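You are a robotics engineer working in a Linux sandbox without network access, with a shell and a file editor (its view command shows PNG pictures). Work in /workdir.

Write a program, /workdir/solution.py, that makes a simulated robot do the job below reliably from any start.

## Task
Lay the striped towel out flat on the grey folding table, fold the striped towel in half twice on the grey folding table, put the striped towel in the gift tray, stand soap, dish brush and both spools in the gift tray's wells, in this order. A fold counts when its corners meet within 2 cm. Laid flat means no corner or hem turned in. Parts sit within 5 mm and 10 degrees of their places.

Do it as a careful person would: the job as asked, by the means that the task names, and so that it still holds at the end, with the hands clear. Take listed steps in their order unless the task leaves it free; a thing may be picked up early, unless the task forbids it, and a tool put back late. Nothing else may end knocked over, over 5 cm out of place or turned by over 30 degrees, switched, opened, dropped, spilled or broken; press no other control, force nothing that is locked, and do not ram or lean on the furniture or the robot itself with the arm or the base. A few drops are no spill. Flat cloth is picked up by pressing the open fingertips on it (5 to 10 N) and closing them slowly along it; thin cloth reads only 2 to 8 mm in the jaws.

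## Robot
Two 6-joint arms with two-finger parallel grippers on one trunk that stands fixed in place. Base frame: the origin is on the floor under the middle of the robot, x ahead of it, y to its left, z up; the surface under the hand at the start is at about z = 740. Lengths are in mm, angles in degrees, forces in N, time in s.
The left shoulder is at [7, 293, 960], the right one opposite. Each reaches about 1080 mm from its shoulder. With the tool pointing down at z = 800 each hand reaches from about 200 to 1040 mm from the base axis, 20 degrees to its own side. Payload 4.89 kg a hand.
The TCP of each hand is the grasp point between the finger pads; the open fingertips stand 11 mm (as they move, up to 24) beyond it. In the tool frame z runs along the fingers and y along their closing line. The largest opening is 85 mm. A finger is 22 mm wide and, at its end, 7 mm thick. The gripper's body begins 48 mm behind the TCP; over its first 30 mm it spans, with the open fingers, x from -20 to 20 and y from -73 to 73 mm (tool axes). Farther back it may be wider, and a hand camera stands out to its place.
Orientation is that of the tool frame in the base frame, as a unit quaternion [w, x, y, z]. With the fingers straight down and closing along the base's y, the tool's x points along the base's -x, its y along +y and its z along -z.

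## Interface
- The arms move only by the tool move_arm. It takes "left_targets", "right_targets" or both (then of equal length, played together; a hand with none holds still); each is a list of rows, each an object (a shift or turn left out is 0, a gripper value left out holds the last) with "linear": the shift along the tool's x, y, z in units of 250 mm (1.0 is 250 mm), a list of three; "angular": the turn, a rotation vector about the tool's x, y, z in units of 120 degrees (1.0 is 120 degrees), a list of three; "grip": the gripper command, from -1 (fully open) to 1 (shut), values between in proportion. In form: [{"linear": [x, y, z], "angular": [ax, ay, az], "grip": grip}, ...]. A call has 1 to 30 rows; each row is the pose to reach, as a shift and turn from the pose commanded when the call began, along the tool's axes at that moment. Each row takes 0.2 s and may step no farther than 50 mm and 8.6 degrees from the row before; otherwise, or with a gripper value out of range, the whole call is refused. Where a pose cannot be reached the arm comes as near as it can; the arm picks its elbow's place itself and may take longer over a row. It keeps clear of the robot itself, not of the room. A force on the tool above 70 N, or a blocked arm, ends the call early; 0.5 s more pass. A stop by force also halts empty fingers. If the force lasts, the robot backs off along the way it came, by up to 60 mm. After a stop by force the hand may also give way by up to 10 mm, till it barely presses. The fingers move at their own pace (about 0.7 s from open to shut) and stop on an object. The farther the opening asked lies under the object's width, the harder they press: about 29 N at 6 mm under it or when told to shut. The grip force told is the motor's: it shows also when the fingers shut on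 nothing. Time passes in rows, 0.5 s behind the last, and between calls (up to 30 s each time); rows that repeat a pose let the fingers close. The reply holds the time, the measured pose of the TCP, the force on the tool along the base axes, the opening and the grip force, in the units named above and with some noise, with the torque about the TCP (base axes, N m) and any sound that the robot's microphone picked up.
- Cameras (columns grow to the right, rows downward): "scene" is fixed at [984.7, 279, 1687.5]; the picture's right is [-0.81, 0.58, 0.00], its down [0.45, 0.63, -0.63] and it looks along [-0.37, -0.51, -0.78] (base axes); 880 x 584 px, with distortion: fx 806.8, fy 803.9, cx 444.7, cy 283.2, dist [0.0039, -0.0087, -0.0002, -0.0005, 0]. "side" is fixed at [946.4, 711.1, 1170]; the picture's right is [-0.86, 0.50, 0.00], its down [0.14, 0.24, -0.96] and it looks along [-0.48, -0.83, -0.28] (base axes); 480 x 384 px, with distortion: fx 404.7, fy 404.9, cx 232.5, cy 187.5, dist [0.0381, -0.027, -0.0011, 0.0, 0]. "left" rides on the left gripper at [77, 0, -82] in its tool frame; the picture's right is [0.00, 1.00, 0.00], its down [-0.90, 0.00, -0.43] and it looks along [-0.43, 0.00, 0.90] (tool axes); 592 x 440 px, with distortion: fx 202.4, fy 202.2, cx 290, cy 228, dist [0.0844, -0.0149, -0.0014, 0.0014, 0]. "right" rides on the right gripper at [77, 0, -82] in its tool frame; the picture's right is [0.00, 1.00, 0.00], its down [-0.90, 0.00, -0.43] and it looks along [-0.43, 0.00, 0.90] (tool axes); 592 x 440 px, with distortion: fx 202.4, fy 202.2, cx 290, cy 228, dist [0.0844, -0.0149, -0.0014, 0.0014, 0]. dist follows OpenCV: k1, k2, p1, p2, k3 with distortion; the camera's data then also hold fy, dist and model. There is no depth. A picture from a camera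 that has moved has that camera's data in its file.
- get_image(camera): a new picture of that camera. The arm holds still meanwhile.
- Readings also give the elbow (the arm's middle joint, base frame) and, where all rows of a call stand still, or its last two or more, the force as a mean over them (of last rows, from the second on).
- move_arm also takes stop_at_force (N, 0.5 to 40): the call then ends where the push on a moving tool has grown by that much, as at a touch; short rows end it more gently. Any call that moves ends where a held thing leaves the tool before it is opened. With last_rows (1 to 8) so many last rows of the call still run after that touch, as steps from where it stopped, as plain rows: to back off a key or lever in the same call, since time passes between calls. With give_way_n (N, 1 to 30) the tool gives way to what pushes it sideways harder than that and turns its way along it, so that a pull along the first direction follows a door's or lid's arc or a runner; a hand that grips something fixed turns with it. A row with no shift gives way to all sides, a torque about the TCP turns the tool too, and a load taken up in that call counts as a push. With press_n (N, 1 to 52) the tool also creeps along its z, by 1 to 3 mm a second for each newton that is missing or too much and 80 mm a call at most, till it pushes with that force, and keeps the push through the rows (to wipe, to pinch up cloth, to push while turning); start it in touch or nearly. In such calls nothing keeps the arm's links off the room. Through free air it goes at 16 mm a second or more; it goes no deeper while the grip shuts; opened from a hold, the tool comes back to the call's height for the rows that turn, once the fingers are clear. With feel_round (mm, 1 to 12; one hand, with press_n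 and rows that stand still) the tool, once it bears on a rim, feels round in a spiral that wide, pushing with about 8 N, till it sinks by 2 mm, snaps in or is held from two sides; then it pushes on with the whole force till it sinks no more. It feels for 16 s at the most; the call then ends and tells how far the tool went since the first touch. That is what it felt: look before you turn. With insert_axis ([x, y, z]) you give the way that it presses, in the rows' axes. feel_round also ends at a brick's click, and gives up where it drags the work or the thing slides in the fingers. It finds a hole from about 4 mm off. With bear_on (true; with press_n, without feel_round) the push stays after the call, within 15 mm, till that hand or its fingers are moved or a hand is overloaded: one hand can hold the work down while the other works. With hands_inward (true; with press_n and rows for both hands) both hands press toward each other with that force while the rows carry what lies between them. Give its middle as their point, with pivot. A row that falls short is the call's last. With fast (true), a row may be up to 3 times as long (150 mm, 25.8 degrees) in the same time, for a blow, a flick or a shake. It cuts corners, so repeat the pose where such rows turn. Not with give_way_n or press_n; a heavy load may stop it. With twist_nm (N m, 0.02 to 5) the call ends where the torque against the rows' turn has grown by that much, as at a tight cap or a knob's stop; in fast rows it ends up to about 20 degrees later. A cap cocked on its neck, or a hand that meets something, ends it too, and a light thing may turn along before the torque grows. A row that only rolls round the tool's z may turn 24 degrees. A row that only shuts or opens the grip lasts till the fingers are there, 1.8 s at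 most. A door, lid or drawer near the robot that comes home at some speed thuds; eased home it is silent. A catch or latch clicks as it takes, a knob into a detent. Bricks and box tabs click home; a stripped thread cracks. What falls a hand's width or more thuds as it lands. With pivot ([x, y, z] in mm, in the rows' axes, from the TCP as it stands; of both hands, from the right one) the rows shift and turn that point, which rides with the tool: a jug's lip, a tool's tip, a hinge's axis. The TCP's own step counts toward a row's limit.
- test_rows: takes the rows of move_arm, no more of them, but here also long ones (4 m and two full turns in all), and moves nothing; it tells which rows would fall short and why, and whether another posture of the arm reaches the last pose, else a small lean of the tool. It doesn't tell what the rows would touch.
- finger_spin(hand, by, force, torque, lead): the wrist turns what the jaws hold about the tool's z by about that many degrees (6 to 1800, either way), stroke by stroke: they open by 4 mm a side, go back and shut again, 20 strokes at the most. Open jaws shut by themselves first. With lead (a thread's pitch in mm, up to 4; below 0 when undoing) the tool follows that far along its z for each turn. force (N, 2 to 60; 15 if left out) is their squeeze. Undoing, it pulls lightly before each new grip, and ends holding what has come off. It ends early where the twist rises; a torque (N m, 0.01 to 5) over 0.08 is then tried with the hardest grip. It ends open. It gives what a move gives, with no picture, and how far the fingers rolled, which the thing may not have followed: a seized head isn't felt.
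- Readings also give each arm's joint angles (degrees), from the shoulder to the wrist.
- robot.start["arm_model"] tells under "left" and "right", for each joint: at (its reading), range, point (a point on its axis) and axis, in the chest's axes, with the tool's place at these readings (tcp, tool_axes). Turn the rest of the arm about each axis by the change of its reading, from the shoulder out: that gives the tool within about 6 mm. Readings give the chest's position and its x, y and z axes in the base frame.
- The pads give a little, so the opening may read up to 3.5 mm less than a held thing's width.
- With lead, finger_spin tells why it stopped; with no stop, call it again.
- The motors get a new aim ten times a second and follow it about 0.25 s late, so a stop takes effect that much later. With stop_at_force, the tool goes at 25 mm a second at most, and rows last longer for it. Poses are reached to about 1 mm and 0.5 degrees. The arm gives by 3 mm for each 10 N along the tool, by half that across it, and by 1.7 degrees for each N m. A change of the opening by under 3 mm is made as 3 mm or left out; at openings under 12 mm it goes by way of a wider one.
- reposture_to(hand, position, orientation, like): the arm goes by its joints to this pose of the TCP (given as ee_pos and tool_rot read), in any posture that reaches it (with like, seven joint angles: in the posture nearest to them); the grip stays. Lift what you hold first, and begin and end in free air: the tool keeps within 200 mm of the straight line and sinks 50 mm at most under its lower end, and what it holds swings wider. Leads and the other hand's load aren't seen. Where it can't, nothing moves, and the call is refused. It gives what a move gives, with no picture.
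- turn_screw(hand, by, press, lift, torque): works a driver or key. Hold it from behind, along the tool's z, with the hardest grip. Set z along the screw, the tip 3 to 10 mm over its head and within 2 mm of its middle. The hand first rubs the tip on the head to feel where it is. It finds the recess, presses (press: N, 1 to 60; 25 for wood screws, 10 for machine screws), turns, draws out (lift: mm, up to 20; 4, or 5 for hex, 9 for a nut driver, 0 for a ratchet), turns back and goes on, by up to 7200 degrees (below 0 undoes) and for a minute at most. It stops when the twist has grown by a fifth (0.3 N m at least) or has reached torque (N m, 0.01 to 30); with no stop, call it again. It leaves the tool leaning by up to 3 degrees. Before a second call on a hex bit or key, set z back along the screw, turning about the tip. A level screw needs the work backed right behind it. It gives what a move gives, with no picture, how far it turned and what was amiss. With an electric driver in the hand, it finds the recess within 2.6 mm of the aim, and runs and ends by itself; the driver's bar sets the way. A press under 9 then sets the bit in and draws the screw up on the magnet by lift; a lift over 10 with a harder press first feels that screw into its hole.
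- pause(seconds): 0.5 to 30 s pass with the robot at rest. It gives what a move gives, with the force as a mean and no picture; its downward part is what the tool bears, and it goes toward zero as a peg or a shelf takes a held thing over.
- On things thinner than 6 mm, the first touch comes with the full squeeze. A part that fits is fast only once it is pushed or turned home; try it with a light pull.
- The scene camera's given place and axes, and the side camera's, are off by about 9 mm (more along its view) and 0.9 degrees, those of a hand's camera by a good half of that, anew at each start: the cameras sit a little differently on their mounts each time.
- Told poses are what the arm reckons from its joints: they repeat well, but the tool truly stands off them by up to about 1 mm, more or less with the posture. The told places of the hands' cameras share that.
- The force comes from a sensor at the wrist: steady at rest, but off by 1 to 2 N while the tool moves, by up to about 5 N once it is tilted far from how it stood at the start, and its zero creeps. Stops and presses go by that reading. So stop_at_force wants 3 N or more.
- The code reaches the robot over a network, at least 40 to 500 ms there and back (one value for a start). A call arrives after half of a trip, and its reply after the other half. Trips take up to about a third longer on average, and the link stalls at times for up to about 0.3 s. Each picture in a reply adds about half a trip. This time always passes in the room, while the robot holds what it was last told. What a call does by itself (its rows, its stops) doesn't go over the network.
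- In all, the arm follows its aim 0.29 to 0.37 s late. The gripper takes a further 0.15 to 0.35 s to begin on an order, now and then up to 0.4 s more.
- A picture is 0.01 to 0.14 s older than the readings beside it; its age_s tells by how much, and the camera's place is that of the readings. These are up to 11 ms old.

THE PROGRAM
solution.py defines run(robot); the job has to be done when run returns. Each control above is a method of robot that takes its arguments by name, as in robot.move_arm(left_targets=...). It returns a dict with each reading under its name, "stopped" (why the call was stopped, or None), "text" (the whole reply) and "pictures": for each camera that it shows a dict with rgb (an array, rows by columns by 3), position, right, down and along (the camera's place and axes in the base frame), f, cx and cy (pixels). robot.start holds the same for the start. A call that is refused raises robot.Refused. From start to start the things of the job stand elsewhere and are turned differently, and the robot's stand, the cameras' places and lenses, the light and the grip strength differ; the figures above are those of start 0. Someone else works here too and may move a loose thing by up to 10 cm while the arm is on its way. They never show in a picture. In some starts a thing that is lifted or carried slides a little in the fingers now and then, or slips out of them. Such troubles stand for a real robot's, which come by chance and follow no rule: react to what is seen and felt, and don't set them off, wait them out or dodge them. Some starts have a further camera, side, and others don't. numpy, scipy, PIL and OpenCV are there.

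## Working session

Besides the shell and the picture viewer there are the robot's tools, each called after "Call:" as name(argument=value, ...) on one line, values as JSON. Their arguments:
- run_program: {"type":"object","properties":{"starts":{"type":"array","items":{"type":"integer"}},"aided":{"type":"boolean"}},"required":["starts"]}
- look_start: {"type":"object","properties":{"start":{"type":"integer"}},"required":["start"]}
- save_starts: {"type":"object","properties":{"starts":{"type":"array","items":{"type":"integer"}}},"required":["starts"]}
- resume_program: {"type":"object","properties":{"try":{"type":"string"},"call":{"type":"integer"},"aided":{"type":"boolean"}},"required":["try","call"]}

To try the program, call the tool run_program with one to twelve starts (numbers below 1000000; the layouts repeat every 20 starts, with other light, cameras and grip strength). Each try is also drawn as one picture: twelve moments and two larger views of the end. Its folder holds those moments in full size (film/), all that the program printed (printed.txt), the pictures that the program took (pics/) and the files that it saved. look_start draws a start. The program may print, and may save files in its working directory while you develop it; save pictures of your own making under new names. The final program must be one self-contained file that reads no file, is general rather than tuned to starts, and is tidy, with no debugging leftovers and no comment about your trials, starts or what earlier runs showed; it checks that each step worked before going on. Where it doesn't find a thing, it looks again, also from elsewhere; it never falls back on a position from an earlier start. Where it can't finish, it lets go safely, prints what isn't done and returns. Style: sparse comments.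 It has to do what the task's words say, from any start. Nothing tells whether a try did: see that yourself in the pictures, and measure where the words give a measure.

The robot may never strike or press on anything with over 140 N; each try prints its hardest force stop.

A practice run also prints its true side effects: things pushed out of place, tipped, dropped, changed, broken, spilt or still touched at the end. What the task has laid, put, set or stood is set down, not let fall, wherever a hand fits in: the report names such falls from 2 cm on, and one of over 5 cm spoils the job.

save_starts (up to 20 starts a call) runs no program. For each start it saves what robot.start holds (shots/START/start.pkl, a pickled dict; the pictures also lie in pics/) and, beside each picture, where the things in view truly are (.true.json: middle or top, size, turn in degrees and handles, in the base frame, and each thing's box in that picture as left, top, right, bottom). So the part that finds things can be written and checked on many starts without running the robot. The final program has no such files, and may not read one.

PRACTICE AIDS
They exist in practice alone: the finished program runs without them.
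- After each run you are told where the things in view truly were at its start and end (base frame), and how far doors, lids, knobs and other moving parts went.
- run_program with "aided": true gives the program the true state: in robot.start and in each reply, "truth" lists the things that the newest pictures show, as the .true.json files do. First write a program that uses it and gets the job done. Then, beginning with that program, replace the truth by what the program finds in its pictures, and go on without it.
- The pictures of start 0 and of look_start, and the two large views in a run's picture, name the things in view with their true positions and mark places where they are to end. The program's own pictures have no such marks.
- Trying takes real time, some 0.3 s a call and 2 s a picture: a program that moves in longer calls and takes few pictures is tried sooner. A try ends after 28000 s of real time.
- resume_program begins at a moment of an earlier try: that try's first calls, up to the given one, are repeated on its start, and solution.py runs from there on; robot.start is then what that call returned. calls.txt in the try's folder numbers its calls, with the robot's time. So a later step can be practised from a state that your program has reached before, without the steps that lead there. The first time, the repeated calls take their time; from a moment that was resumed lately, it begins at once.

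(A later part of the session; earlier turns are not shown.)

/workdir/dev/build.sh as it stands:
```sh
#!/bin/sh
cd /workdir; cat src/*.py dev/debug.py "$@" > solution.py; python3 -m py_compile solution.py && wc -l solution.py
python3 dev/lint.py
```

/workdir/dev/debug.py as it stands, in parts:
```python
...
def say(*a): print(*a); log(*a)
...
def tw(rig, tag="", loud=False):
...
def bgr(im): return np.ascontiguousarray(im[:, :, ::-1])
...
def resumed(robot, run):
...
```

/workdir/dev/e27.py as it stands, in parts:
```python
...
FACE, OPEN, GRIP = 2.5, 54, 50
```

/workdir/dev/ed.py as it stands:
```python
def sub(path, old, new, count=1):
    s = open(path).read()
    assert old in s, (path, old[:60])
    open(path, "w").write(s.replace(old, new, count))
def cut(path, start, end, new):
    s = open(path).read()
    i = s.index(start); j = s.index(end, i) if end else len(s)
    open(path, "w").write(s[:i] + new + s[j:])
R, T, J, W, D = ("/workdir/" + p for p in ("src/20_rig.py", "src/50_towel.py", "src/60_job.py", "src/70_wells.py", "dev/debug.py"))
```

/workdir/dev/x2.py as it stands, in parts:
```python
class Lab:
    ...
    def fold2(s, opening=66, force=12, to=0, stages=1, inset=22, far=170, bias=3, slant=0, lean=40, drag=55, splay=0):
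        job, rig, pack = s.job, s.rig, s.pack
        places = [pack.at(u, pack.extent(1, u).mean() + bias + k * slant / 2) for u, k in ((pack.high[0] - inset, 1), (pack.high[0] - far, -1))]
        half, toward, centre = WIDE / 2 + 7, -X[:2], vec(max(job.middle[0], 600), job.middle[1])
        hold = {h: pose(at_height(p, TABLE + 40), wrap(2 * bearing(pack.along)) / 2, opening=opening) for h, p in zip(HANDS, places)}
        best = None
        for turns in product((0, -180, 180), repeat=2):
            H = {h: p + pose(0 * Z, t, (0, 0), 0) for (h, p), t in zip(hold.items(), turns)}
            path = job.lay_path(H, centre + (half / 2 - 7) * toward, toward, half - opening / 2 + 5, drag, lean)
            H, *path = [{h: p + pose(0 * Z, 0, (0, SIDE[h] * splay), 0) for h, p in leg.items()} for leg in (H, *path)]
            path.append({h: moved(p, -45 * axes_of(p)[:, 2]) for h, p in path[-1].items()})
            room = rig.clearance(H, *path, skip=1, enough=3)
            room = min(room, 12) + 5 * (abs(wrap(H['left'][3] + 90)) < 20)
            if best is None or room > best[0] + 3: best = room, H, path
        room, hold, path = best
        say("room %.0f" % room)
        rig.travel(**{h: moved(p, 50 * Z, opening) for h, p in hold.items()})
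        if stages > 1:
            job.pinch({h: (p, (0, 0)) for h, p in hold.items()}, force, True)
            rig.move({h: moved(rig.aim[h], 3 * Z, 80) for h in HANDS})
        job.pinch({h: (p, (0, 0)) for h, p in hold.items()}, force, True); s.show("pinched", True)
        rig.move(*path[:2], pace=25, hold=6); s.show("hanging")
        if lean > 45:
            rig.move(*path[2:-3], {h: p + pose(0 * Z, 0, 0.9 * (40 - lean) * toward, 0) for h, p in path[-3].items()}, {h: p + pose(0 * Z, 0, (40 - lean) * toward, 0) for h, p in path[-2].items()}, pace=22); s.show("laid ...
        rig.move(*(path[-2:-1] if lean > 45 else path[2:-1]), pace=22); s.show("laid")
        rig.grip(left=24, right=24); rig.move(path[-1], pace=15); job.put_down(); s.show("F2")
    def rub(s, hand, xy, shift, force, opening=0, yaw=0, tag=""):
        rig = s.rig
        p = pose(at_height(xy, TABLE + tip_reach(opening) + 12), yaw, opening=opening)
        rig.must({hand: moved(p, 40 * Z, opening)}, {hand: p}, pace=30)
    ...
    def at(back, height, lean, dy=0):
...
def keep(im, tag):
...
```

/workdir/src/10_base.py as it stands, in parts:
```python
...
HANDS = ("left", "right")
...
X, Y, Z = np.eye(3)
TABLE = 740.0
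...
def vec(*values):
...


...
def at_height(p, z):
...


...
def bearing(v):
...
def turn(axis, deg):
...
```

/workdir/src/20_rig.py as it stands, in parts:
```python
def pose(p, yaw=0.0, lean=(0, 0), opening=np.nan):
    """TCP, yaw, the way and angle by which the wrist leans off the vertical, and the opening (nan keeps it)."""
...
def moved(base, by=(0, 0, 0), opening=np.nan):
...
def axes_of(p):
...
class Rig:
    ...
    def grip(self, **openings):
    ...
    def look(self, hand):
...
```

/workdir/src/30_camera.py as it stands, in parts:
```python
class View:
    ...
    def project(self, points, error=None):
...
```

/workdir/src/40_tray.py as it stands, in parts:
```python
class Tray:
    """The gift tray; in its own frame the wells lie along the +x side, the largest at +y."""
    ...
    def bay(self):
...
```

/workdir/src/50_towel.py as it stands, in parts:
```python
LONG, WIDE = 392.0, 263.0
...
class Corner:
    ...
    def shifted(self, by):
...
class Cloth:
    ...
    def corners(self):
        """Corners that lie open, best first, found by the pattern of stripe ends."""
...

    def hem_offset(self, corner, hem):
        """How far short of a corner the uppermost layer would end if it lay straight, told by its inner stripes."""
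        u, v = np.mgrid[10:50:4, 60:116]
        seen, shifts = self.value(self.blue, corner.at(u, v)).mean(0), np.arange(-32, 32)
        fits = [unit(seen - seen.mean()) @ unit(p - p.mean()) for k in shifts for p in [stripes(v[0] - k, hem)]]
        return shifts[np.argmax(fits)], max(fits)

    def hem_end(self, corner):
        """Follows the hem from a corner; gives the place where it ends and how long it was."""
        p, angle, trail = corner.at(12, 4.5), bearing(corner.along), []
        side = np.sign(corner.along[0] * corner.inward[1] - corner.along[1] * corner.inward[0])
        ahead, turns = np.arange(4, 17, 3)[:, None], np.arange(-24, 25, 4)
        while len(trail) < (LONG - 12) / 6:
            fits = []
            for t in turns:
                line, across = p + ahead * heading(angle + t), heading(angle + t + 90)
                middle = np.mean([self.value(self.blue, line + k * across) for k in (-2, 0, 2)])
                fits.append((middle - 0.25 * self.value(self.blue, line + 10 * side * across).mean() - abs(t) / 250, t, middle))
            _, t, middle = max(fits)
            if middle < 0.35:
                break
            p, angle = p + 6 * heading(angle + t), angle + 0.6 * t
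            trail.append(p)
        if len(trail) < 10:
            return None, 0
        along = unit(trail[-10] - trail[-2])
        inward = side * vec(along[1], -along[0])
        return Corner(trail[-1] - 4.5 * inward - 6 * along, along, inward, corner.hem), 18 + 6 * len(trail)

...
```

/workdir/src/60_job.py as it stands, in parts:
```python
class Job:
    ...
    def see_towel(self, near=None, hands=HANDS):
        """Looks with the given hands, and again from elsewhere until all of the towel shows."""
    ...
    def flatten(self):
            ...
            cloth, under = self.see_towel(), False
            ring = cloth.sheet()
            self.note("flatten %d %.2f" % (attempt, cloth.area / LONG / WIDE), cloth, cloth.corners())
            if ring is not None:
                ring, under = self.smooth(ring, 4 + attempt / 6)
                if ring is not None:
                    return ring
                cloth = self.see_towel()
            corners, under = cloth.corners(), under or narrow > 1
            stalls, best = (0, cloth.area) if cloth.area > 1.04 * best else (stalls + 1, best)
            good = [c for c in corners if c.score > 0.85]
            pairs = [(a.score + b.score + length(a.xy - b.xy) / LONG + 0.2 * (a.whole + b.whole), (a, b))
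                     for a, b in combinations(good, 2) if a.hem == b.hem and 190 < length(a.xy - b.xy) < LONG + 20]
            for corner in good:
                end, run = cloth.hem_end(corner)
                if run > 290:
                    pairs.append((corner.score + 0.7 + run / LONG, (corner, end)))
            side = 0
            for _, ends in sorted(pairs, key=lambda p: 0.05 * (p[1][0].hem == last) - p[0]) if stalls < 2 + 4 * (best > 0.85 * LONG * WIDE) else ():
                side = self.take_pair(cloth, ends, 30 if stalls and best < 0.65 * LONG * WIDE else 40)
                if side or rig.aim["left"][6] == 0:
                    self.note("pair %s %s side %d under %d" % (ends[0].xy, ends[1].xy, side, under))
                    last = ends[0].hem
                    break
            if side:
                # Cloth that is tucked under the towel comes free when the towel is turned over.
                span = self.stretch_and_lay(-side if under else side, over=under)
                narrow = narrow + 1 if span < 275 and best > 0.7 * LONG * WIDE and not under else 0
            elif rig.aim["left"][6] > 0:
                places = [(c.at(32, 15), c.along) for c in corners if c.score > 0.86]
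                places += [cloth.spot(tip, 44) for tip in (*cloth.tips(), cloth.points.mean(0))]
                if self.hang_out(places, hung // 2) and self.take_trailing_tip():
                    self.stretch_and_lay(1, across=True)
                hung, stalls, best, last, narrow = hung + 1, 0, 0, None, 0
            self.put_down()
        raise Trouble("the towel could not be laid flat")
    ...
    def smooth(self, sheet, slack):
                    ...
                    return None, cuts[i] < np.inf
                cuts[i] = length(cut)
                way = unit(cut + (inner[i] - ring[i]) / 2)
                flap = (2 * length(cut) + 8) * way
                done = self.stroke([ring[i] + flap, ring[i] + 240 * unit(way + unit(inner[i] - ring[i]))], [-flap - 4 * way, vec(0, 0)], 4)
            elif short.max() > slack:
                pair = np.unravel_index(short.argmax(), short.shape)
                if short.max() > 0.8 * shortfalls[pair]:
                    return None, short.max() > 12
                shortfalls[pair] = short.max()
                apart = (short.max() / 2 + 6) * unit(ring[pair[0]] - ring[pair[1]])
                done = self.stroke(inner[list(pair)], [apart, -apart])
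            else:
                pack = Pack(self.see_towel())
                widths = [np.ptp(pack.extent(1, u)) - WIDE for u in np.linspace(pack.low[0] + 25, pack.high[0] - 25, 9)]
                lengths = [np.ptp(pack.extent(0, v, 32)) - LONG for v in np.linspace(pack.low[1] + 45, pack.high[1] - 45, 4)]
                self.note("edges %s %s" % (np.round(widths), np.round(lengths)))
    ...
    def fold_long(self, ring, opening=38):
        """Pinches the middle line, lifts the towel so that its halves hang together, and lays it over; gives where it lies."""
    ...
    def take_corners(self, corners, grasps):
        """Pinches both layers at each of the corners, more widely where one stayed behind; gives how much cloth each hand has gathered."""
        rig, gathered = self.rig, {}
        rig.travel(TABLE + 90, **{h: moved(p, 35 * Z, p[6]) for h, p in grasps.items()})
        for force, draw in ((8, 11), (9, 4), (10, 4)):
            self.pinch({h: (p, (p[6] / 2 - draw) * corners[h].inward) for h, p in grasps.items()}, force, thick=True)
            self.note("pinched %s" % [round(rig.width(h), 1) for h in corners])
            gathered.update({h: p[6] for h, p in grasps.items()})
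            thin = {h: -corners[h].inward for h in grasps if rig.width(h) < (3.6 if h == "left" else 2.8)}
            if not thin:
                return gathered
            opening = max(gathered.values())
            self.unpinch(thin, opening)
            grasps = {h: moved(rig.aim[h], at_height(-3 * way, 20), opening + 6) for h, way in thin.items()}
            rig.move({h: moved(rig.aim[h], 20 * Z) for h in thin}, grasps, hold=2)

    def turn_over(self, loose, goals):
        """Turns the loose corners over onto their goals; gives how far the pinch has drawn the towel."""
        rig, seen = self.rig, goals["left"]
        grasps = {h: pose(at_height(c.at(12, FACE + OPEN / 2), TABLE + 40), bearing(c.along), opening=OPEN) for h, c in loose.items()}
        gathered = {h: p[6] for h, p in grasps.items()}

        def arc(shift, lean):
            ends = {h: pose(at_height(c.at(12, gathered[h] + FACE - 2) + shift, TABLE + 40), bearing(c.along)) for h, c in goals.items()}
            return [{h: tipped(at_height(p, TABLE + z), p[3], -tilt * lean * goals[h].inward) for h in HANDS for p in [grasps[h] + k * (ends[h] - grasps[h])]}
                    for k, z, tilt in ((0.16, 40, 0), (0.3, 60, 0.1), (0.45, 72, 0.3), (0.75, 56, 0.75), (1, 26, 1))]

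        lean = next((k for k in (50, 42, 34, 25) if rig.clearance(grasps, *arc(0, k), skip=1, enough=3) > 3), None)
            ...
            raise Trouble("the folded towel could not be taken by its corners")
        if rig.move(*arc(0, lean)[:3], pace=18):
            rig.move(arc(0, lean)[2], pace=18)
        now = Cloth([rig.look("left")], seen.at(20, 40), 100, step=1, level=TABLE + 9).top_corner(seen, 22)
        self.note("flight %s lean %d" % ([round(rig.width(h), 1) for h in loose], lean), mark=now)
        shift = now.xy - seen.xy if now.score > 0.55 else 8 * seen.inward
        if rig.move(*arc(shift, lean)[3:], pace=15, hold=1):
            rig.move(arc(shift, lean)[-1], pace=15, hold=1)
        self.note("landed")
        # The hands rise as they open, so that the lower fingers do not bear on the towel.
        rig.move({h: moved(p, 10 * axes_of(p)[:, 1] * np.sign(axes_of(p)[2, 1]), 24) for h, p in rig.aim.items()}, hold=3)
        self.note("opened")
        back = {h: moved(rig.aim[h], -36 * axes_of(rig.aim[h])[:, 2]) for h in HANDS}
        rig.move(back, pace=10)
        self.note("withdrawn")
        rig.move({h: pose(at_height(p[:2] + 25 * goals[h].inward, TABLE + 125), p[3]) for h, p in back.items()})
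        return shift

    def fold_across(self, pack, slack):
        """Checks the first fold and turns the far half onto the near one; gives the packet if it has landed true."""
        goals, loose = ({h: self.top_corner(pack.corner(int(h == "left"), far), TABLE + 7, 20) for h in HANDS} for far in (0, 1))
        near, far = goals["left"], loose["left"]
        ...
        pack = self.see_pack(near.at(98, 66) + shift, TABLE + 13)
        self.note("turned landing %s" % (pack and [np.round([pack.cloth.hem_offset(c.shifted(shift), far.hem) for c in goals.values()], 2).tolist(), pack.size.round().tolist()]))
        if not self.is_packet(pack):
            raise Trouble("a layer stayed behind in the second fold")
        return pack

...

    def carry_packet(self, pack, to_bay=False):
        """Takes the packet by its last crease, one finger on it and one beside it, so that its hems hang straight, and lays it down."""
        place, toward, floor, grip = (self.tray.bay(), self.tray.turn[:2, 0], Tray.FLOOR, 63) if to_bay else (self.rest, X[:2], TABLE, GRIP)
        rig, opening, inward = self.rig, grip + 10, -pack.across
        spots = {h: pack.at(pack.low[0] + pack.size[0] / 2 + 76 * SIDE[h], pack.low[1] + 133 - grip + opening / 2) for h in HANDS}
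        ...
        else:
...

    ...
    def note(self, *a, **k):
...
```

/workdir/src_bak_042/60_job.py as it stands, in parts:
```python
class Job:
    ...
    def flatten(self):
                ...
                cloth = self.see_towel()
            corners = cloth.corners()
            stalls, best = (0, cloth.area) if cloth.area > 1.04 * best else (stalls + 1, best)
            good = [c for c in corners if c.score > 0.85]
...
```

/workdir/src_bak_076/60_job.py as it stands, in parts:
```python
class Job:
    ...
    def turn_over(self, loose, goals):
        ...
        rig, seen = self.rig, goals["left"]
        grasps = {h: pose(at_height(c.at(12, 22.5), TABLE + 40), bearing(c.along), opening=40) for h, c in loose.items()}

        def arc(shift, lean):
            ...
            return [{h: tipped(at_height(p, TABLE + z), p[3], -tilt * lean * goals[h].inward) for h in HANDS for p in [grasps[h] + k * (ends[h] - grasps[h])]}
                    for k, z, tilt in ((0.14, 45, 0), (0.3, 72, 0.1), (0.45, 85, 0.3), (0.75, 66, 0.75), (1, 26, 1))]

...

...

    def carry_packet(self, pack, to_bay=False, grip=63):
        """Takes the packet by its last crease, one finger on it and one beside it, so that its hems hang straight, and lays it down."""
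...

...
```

View /tmp/m.png

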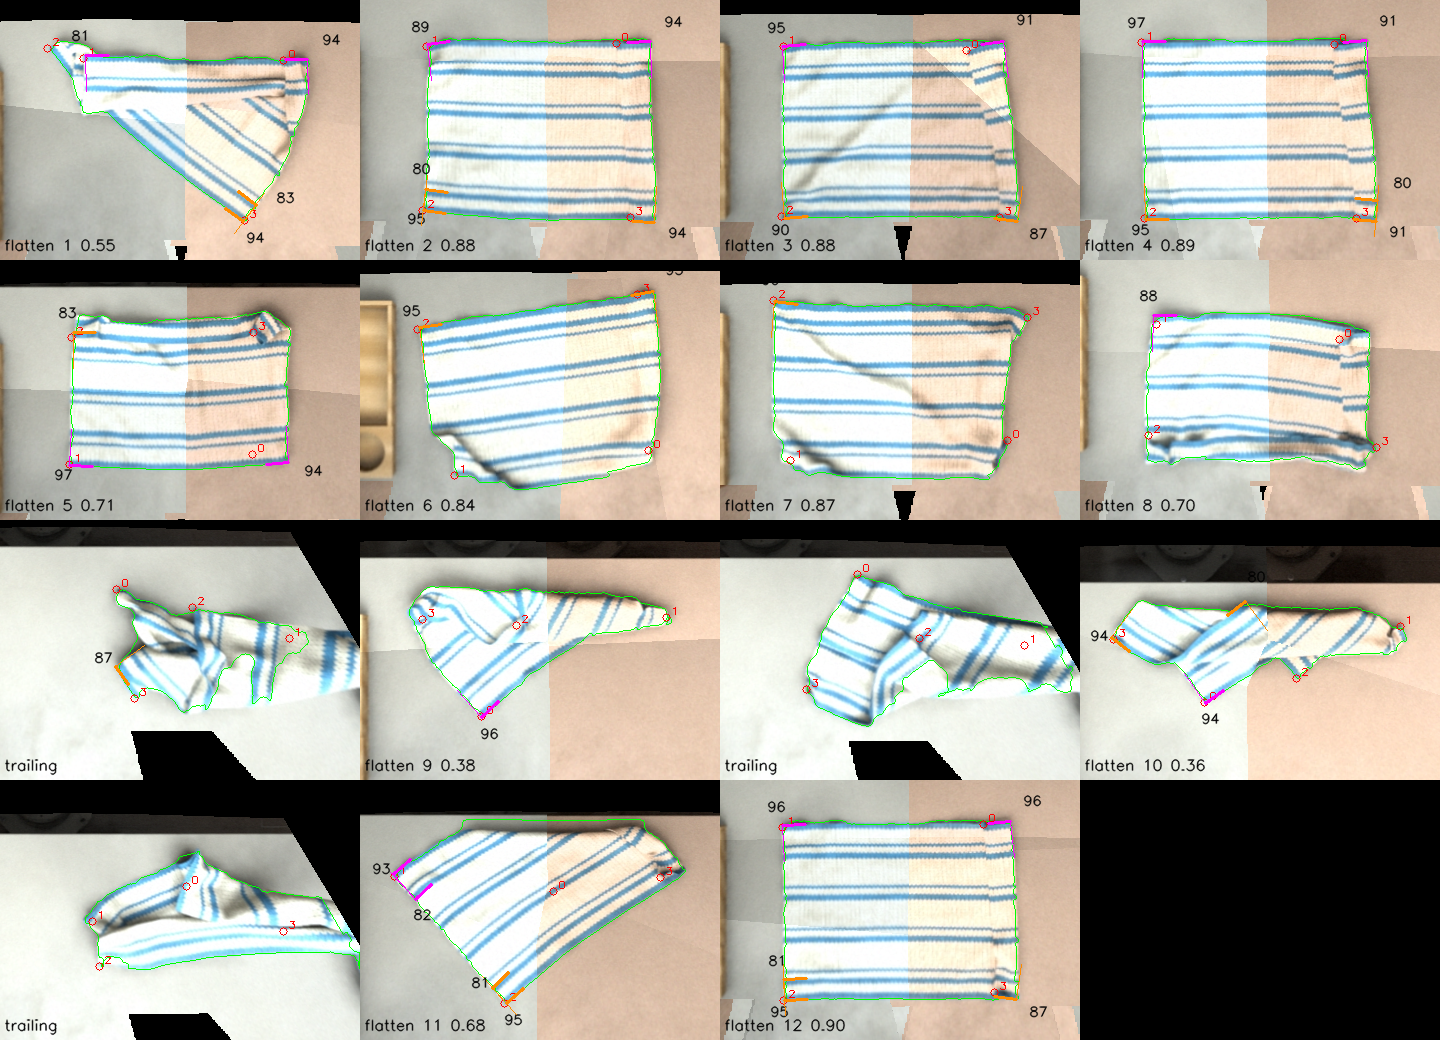

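```bash
cd /workdir && cat > /tmp/edit.py <<'EOF'
exec(open('/workdir/dev/ed.py').read())
sub(J, '''((0.16, 40, 0), (0.3, 60, 0.1), (0.45, 72, 0.3), (0.75, 56, 0.75), (1, 26, 1))''', '''((0.14, 45, 0), (0.3, 72, 0.1), (0.45, 85, 0.3), (0.75, 66, 0.75), (1, 26, 1))''')
sub(J, '''c.at(12, gathered[h] + FACE - 2)''', '''c.at(12, gathered[h] - 3)''')
sub(J, '''c.at(12, FACE + OPEN / 2), TABLE + 40), bearing(c.along), opening=OPEN)''', '''c.at(12, 22.5), TABLE + 40), bearing(c.along), opening=40)''')
cut(J, '''        self.note("landed")''', '''        rig.move({h: pose(at_height(p[:2] + 25 * goals''', '''        rig.grip(left=24, right=24)
        back = {h: moved(rig.aim[h], -30 * axes_of(rig.aim[h])[:, 2]) for h in HANDS}
        rig.move(back, pace=10)
''')
sub(J, '''for force, draw in ((8, 11), (9, 4), (10, 4)):''', '''for force, draw in ((6, 11.5), (8, 6), (10, 6)):''')
sub(J, '''at_height(-3 * way, 20), opening + 6)''', '''at_height(-way, 20), opening + 2)''')
sub(J, '''        place, toward, floor, grip = (self.tray.bay(), self.tray.turn[:2, 0], Tray.FLOOR, 63) if to_bay else (self.rest, X[:2], TABLE, GRIP)
''', '''        place, toward, floor = (self.tray.bay(), self.tray.turn[:2, 0], Tray.FLOOR) if to_bay else (self.rest, X[:2], TABLE)
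''')
sub(J, '''def carry_packet(self, pack, to_bay=False):''', '''def carry_packet(self, pack, to_bay=False, grip=63):''')
cut(T, '    def hem_offset(self', '    def hem_end(self', '')
sub(J, '''        self.note("turned landing %s" % (pack and [np.round([pack.cloth.hem_offset(c.shifted(shift), far.hem) for c in goals.values()], 2).tolist(), pack.size.round().tolist()]))
''', '''        self.note("turned landing %s" % (pack and pack.size.round().tolist()))
''')
sub(J, '''return None, short.max() > 12''', '''return None, short.max() > 6''')
sub(J, '''            corners, under = cloth.corners(), under or narrow > 1
''', '''            corners = cloth.corners()
''')
sub(J, '''if stalls < 2 + 4 * (best > 0.85 * LONG * WIDE) else ():''', '''if narrow < 2 and stalls < 2 + 3 * (best > 0.85 * LONG * WIDE) else ():''')
sub(J, '''narrow = narrow + 1 if span < 275 and''', '''narrow = narrow + 1 if span < 265 and''')
EOF
python3 /tmp/edit.py; cat dev/x2.py > dev/e28.py; cat >> dev/e28.py <<'EOF'
def edgeon(rig, tag):
    for h in HANDS:
        v = rig.look(h); uv = v.project(rig.at(h) + vec(0, 0, -125)); k = 1.7
        keep(cv2.warpAffine(bgr(v.rgb), np.array([[k, 0, 190 - k * uv[0]], [0, k, 150 - k * uv[1]]]), (380, 300), flags=cv2.INTER_CUBIC), tag + h[0])
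def run(robot):
    job, rig = resumed(robot, "044")
    job.see_towel()
    C = tw(rig, "flat", True)[:, :2]
    k = np.argsort(-C[:, 0]); far, near = sorted(k[:2], key=lambda i: C[i, 1]), sorted(k[2:], key=lambda i: -C[i, 1])
    order = [near[1], near[0], far[0], far[1]]
    mv = rig.move
    def show(tag): say(tag, (tw(rig)[order] - (0, rig.at("left")[1], 740)).astype(int).tolist(), rig.at("left"), rig.at("right"))
    def move(*legs, **kw):
        if kw.get("hold") == 8:
            mv(legs[0], pace=25); show("top"); edgeon(rig, "top"); show("top2")
            r = mv(legs[1], pace=25); show("start"); mv(legs[1], hold=5); show("start2"); edgeon(rig, "start"); return r
        if kw.get("pace") == 22:
            for i, leg in enumerate((legs[0], {h: (2 * legs[0][h] + legs[1][h]) / 3 for h in HANDS}, *legs[1:])): r = mv(leg, pace=22); show("lay%d" % i)
            return r
        return mv(*legs, **kw)
    rig.move = move
    job.fold_long(C[far + near]); show("end")
EOF
sh dev/build.sh dev/e28.py
```

```text
1834 solution.py
```

Call:
resume_program(try="044_start51", call=86, aided=true)

```text
start 51: the program ran to its end; ended at 196 s after 25 calls; force stops 0; side effects: none; picture: runs/080_start51/film.png
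truly, at the start (base frame, mm): striped towel middle [518.0, 6.0, 762.0], its own corners [[488.0, 132.0, 741.0], [568.0, 45.0, 741.0], [446.0, -28.0, 750.0], [547.0, 80.0, 774.0]], 25% lying open; grey folding table top [688.0, 103.0, 740.0], turned -90.0 degrees; gift tray top [508.0, -262.0, 745.0], turned -90.0 degrees; round soap middle [736.0, -474.0, 757.0], turned -164.0 degrees; dish brush middle [517.0, -532.0, 771.0], turned -169.0 degrees; yarn spool middle [383.0, -456.0, 765.0], turned 178.0 degrees; yarn spool middle [502.0, -453.0, 765.0], turned -135.0 degrees; gift tray middle [542.0, -262.0, 752.0], turned -90.0 degrees
truly, at the end (base frame, mm): striped towel middle [619.0, 136.0, 743.0], its own corners [[483.0, 230.0, 747.0], [490.0, 231.0, 743.0], [756.0, 229.0, 741.0], [750.0, 230.0, 748.0]], 51% lying open; grey folding table top [688.0, 103.0, 740.0], turned -90.0 degrees; gift tray top [508.0, -262.0, 745.0], turned -90.0 degrees; round soap middle [736.0, -474.0, 757.0], turned -164.0 degrees; dish brush middle [517.0, -532.0, 771.0], turned -169.0 degrees; yarn spool middle [383.0, -456.0, 765.0], turned 178.0 degrees; yarn spool middle [502.0, -453.0, 765.0], turned -135.0 degrees; gift tray middle [542.0, -262.0, 752.0], turned -90.0 degrees
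TOWEL flat [[435, 324, 747], [434, -70, 741], [700, -71, 746], [701, 321, 744]] open 1.0 top 747.0 mid [567. 127. 742.] sides [394. 266. 392. 266.] diag [476. 473.]
top [[439, 2, 31], [431, 10, 34], [705, -4, 33], [697, 3, 35]] [685.2 124.5 980.9] [449.8 126.5 980.7]
top2 [[439, 2, 31], [431, 10, 34], [705, -4, 33], [697, 3, 35]] [685.2 124.5 980.9] [449.8 126.5 980.7]
start [[491, 4, 28], [483, 22, 32], [756, 3, 29], [748, 11, 30]] [737.2 306.  976.1] [502.4 306.6 977.3]
start2 [[492, -2, 27], [484, 14, 30], [757, -10, 30], [750, 1, 31]] [738.4 305.9 977.1] [501.3 305.1 976.6]
lay0 [[492, 33, 1], [483, 37, 1], [754, 30, 1], [749, 35, 2]] [738.5 215.7 932.3] [501.6 216.2 932.9]
lay1 [[492, 83, 3], [484, 89, 7], [754, 78, 1], [750, 86, 6]] [738.1 164.3 884.8] [502.9 164.6 884.6]
lay2 [[492, 182, 3], [484, 188, 8], [755, 178, 1], [750, 185, 6]] [737.8  63.6 792.6] [501.3  63.8 792.8]
lay3 [[490, 197, 3], [483, 196, 7], [756, 195, 1], [750, 196, 8]] [737.9  33.8 775.4] [502.4  33.2 774.6]
end [[490, 226, 3], [483, 225, 7], [756, 224, 1], [750, 225, 8]] [738.9   4.8 870.5] [502.4   5.1 869.7]
```

```bash
cd /workdir; ls src dev; wc -l src/*.py; cat dev/build.sh; cat src/10_base.py src/20_rig.py
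```

```text
dev:
build.sh
cal015.pkl
cal016.pkl
close019.pkl
core0.py
debug.py
dry.py
e1.py
e10.py
e11.py
e12.py
e13.py
e14.py
e15.py
e16.py
e17.py
e18.py
e19.py
e2.py
e20.py
e21.py
e22.py
e23.py
e24.py
e25.py
e26.py
e27.py
e28.py
e3.py
e4.py
e5.py
e6.py
e7.py
e8.py
e9.py
ed.py
f1.py
f2.py
f3.py
f4.py
f5.py
f6.py
f7.py
f8.py
fake.py
fl.py
folds.py
kin.py
lays.py
lg.sh
lib.py
lint.py
lv.py
mont.py
notes.py
p1.py
p2.py
p3.py
p4.py
p5.py
p6.py
pz.py
s19.py
sn.py
stack.py
t1.py
t10.py
t11.py
t12.py
t13.py
t14.py
t15.py
t15b.py
t16.py
t17.py
t18.py
t19.py
t2.py
t20.py
t21.py
t22.py
t23.py
t24.py
t25.py
t26.py
t27.py
t3.py
t4.py
t5.py
t6.py
t7.py
t8.py
t9.py
tl.sh
tt.py
var
vis0.py
x2.py
xs.py

src:
10_base.py
20_rig.py
30_camera.py
40_tray.py
50_towel.py
55_parts.py
60_job.py
70_wells.py
80_run.py
   59 src/10_base.py
  234 src/20_rig.py
   83 src/30_camera.py
   78 src/40_tray.py
  234 src/50_towel.py
  124 src/55_parts.py
  565 src/60_job.py
  161 src/70_wells.py
   22 src/80_run.py
 1560 total
#!/bin/sh
cd /workdir; cat src/*.py dev/debug.py "$@" > solution.py; python3 -m py_compile solution.py && wc -l solution.py
python3 dev/lint.py
"""Flatten and fold the striped towel, lay it in the gift tray and stand the four parts in the wells."""
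from contextlib import suppress
from functools import cached_property
from itertools import combinations, permutations, product

import cv2
import numpy as np
from scipy import ndimage
from scipy.optimize import least_squares
from scipy.spatial.transform import Rotation

HANDS = ("left", "right")
SIDE = {"left": 1, "right": -1}
X, Y, Z = np.eye(3)
TABLE = 740.0


class Trouble(Exception):
    pass


def vec(*values):
    return np.array(values, float)


def unit(v):
    return np.asarray(v, float) / (np.linalg.norm(v) + 1e-12)


def length(v):
    return float(np.linalg.norm(v))


def at_height(p, z):
    return vec(p[0], p[1], z)


def heading(deg):
    return vec(np.cos(np.radians(deg)), np.sin(np.radians(deg)))


def bearing(v):
    return float(np.degrees(np.arctan2(v[1], v[0])))


def wrap(deg):
    return (deg + 180) % 360 - 180


def turn(axis, deg):
    x, y, z = unit(axis)
    K = np.array([[0, -z, y], [z, 0, -x], [-y, x, 0]])
    return np.eye(3) + np.sin(np.radians(deg)) * K + (1 - np.cos(np.radians(deg))) * K @ K


def down(yaw=0.0):
    return turn(Z, yaw) @ np.diag([-1.0, 1.0, -1.0])


def pose(p, yaw=0.0, lean=(0, 0), opening=np.nan):
    """TCP, yaw, the way and angle by which the wrist leans off the vertical, and the opening (nan keeps it)."""
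    return vec(*p, yaw, lean[0], lean[1], opening)


def moved(base, by=(0, 0, 0), opening=np.nan):
    return vec(*(base[:3] + by), *base[3:6], opening)


def axes_of(p):
    return turn((-p[5], p[4], 0), np.hypot(p[4], p[5])) @ down(p[3])


def tip_reach(opening):
    """How far the fingertips stand beyond the TCP."""
    return np.sqrt(57 ** 2 - (opening / 2 - 5) ** 2) - 32.3


def tipped(tip, yaw, lean):
    """The pose that puts the shut fingertips at a point."""
    p = pose(tip, yaw, lean)
    return moved(p, -tip_reach(0) * axes_of(p)[:, 2])


class Arm:
    JOINTS = [0, 1, 3, 4, 5, 6]

    def __init__(self, start, hand):
        model, chest, axes = start["arm_model"][hand], np.array(start["chest position"]), np.array(start["chest axes"])
        self.zero = np.array(model["at"])[self.JOINTS]
        self.range = np.array(model["range"])[self.JOINTS]
        self.point = chest + np.array(model["point"])[self.JOINTS] @ axes
        self.axis = np.array([unit(a) for a in np.array(model["axis"])[self.JOINTS] @ axes])
        self.tcp = chest + np.array(model["tcp"]) @ axes
        self.tool = (np.array(model["tool_axes"]) @ axes).T

    def forward(self, q):
        R, t, points, axes = np.eye(3), np.zeros(3), [], []
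        for p, a, angle in zip(self.point, self.axis, q - self.zero):
            points.append(R @ p + t)
            axes.append(R @ a)
            S = turn(a, angle)
            R, t = R @ S, R @ (p - S @ p) + t
        return R @ self.tcp + t, R @ self.tool, np.array(points), np.array(axes)

    def solve(self, target, q):
        R = axes_of(target)
        for _ in range(25):
            tcp, tool, points, axes = self.forward(q)
            error = np.r_[target[:3] - tcp, 200 * Rotation.from_matrix(R @ tool.T).as_rotvec()]
            if length(error) < 1:
                inside = np.all((q > self.range[:, 0] + 3) & (q < self.range[:, 1] - 3))
                return q if inside and q[2] > 17 and abs(np.sin(np.radians(q[4]))) > 0.25 else None
            J = np.r_[np.cross(axes, tcp - points).T, 200 * axes.T]
            step = np.degrees(np.linalg.solve(J.T @ J + 20 * np.eye(6), J.T @ error))
            q = q + step * min(1, 23 / np.abs(step).max())

    def spheres(self, q, opening):
        """Spheres (x, y, z, radius) round the arm and hand; the last eight are the fingertips."""
        tcp, tool, (_, shoulder, elbow, wrist1, wrist2, _), _ = self.forward(q)
        out, head, tip = unit(wrist1 - wrist2), tcp - 242 * tool[:, 2], tip_reach(opening)
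        links = [(shoulder, elbow - 131 * out, 62), (elbow - 131 * out, elbow + 15 * out, 62), (elbow, wrist1, 48),
                 (wrist1 + 15 * out, wrist2, 46), (wrist2 - 20 * unit(head - wrist2), head, 46)]
        hand = [((0, 0, -265), (0, 0, -100), 44), ((40, 0, -105), (80, 0, -90), 27), ((-45, 0, -105), (-45, 0, -65), 27)]
        hand += [((0, s * 35, -70), (0, s * (opening / 2 + 14), -35), 19) for s in (-1, 1)]
        hand += [((0, s * (opening / 2 + 4), tip - 32), (0, s * (opening / 2 + 1), tip - 10), 11) for s in (-1, 1)]
        links += [(tcp + tool @ a, tcp + tool @ b, r) for a, b, r in hand]
        return np.vstack([np.c_[np.linspace(a, b, n), np.full(n, r)] for a, b, r in links
                          for n in [2 + int(length(b - a) / r / 0.7)]])


def gap(a, b):
    return (np.linalg.norm(a[:, None, :3] - b[None, :, :3], axis=2) - a[:, None, 3] - b[None, :, 3]).min()


def interpolate(start, legs, pace, angle):
    """Rows of poses along straight legs; each leg maps hands to poses."""
    rows, now = [], dict(start)
    for leg in legs:
        goal = {h: np.where(np.isnan(leg[h]), now[h], leg[h]) if h in leg else now[h] for h in HANDS}
        steps = max(max(length(d[:3]) / pace, length(d[3:6]) / angle) for d in (goal[h] - now[h] for h in HANDS))
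        n = max(1, int(np.ceil(steps - 1e-3)))
        rows += [{h: np.r_[now[h][:6] + i / n * (goal[h] - now[h])[:6], goal[h][6]] for h in HANDS} for i in range(1, n + 1)]
        now = goal
    return rows


class Rig:
    """Moves the hands by absolute poses, plans clear ways and takes pictures."""

    HOME = {"left": pose((400, 420, 1020)), "right": pose((400, -330, 1020))}

    def __init__(self, robot):
        self.robot, self.state = robot, robot.start
        self.arms = {h: Arm(robot.start, h) for h in HANDS}
        self.mounts = {h: np.zeros(6) for h in HANDS}
        self.aim, self.sunk = {}, {h: 0.0 for h in HANDS}
        for h in HANDS:
            self.aim[h] = pose((0, 0, 0), opening=self.width(h) if self.width(h) > 12 else 0)
            self.sync(h)
        self.back = np.inf
        self.wall = min((s[:, 1] - s[:, 3]).min() for s in [self.arms["right"].spheres(self.joints("right"), 85)]) - 20

    def at(self, hand):
        return np.array(self.state[hand + "_ee_pos"], float)

    def axes(self, hand):
        return Rotation.from_quat(np.roll(self.state[hand + "_tool_rot"], -1)).as_matrix()

    def width(self, hand):
        return self.state[hand + "_gripper_width"]

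    def force(self, hand):
        return np.array(self.state[hand + "_force"], float)

    def joints(self, hand):
        return np.array(self.state[hand + "_joint angles"], float)[Arm.JOINTS]

    def commanded(self, hand):
        return self.at(hand) + self.sunk[hand] * self.axes(hand)[:, 2]

    def sync(self, hand):
        R, old = self.axes(hand), self.aim[hand]
        lean = -unit(R[:2, 2]) * np.degrees(np.arccos(np.clip(-R[2, 2], -1, 1)))
        yaw = bearing((turn((lean[1], -lean[0], 0), length(lean)) @ R)[:, 1]) - 90
        self.aim[hand] = pose(self.commanded(hand), old[3] + wrap(yaw - old[3]), lean, old[6])

    def move(self, *legs, pace=45.0, hold=0, **options):
        """Runs the legs; returns why the robot stopped early, if it did."""
        hands = [h for h in HANDS if any(h in leg for leg in legs)]
        rows = interpolate(self.aim, legs, pace, 7.5)
        rows += rows[-1:] * hold
        for chunk in np.array_split(rows, -(-len(rows) // 30)):
            targets = {}
            for h in hands:
                p, R = self.commanded(h), self.axes(h)
                targets[h + "_targets"] = [
                    {"linear": (R.T @ (row[h][:3] - p) / 250).tolist(),
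                     "angular": (np.degrees(Rotation.from_matrix(R.T @ axes_of(row[h])).as_rotvec()) / 120).tolist(),
                     "grip": float(np.clip(1 - row[h][6] / 42.5, -1, 1))} for row in chunk]
            self.state = self.robot.move_arm(**targets, **options)
            stopped = self.state["stopped"]
            for h in hands:
                slack = 18 if self.sunk[h] else 8
                self.aim[h], self.sunk[h] = chunk[-1][h], 0.3 * options.get("press_n", 0)
                off = length(self.at(h) - self.aim[h][:3]) > slack or np.trace(self.axes(h).T @ axes_of(self.aim[h])) < 2.995
                if off or stopped or "press_n" in options:
                    self.sync(h)
                if off and not stopped and "press_n" not in options:
                    stopped = "fell short"
            if stopped:
                return stopped

    def must(self, *legs, **options):
        stopped = self.move(*legs, **options)
        if stopped:
            raise Trouble(f"a move ended early ({stopped})")

    def grip(self, **openings):
        self.move({h: moved(self.aim[h], opening=w) for h, w in openings.items()})

    def clearance(self, *legs, things=None, enough=-np.inf, skip=0):
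        """The least room along the legs, leaving out the first `skip` of them; -inf if out of reach."""
        q, now, least = {h: self.joints(h) for h in HANDS}, self.aim, np.inf
        bodies = {h: self.arms[h].spheres(q[h], now[h][6]) for h in HANDS}
        for k, leg in enumerate(legs):
            rows = interpolate(now, [leg], *((250, 50) if k < skip else (50, 16)))
            for row in rows:
                for h in leg:
                    q[h] = self.arms[h].solve(row[h], q[h])
                    if q[h] is None:
                        return -np.inf
                    if k >= skip or row is rows[-1]:
                        bodies[h] = self.arms[h].spheres(q[h], row[h][6])
                if k >= skip or (row is rows[-1] and k == skip - 1):
                    both = np.vstack([bodies[h] for h in leg])
                    least = min(least, gap(*bodies.values()), (both[:, 1] - both[:, 3]).min() - self.wall, self.back - (both[:, 0] + both[:, 3]).max(),
                                *((bodies[h][:-8, 2] - bodies[h][:-8, 3]).min() - TABLE + 8 for h in leg),
                                np.inf if things is None else gap(both, things) + 8)
                    if least < enough:
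                        return least
            now = rows[-1]
        return least

    def travel(self, floor=TABLE + 130, **goals):
        """Takes hands to poses by a way that is clear, over the height `floor`; the other hand makes room if need be."""
        def raised(p, back=0):
            return moved(p, vec(-back, 0, max(0, floor - p[2])))

        ends = {h: np.r_[raised(p)[:6], p[6]] for h, p in goals.items()}
        low = [h for h in HANDS if self.aim[h][2] < floor - 5]
        rises = [{h: raised(self.aim[h], back) for h in low} for back in (0, 50)]
        rises.append({**self.HOME, **rises[0]})
        singles = [{h: p} for h, p in ends.items()]
        away = {h: self.HOME[h] for h in HANDS if h not in goals}
        routes = [[ends], singles, singles[::-1], [{**away, **ends}], [away, ends], [self.HOME, ends],
                  *([{h: self.HOME[h]}, self.HOME, *order] for h in HANDS for order in (singles, singles[::-1]))]
        sink = {h: p for h, p in goals.items() if p[2] < floor}
        for rise, need, route in product(rises, (25, 8, 0), routes):
            legs = [leg for leg in (rise, *route, sink) if leg]
            if self.clearance(*legs, enough=need, skip=bool(rise)) >= need:
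                return self.must(*legs)
        raise Trouble("no clear way for the hands")

    def retreat(self):
        """Lifts both hands and takes them home, by the joints if no straight way is clear."""
        try:
            self.travel(**self.HOME)
        except Trouble:
            for h in sorted(HANDS, key=lambda h: -self.at(h)[2]):
                self.move({h: moved(self.aim[h], Z * max(0, TABLE + 160 - self.aim[h][2]))})
                with suppress(self.robot.Refused):
                    self.state = self.robot.reposture_to(hand=h, position=self.HOME[h][:3].tolist(), orientation=[0.0, 0.0, 1.0, 0.0],
                                                         like=list(self.robot.start[h + "_joint angles"]))
                    self.aim[h][3], self.sunk[h] = 0, 0.0
                    self.sync(h)

    def view_pose(self, hand, target, distance, yaw=0.0, lean=(0, 0)):
        """A pose from which the target shows in the part of the picture that the fingers leave free."""
        R = axes_of(pose(target, yaw, lean))
        return pose(target - R @ (distance * unit((-0.15, 0, 1)) + vec(77, 0, -82)), yaw, lean, 85)

    def look(self, hand):
        return View(self.robot.get_image(camera=hand)["pictures"][hand], hand, self.mounts, self.width(hand))

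    def look_at(self, target, options):
        """A view of the target by the first of the options (hand, distance, yaw, lean) that has room."""
        for hand, *how in options:
            goal, other = self.view_pose(hand, target, *how), HANDS[hand == "left"]
            if self.clearance({hand: goal, other: self.HOME[other]}, skip=1) > 15:
                self.travel(**{hand: goal})
                return self.look(hand)
```

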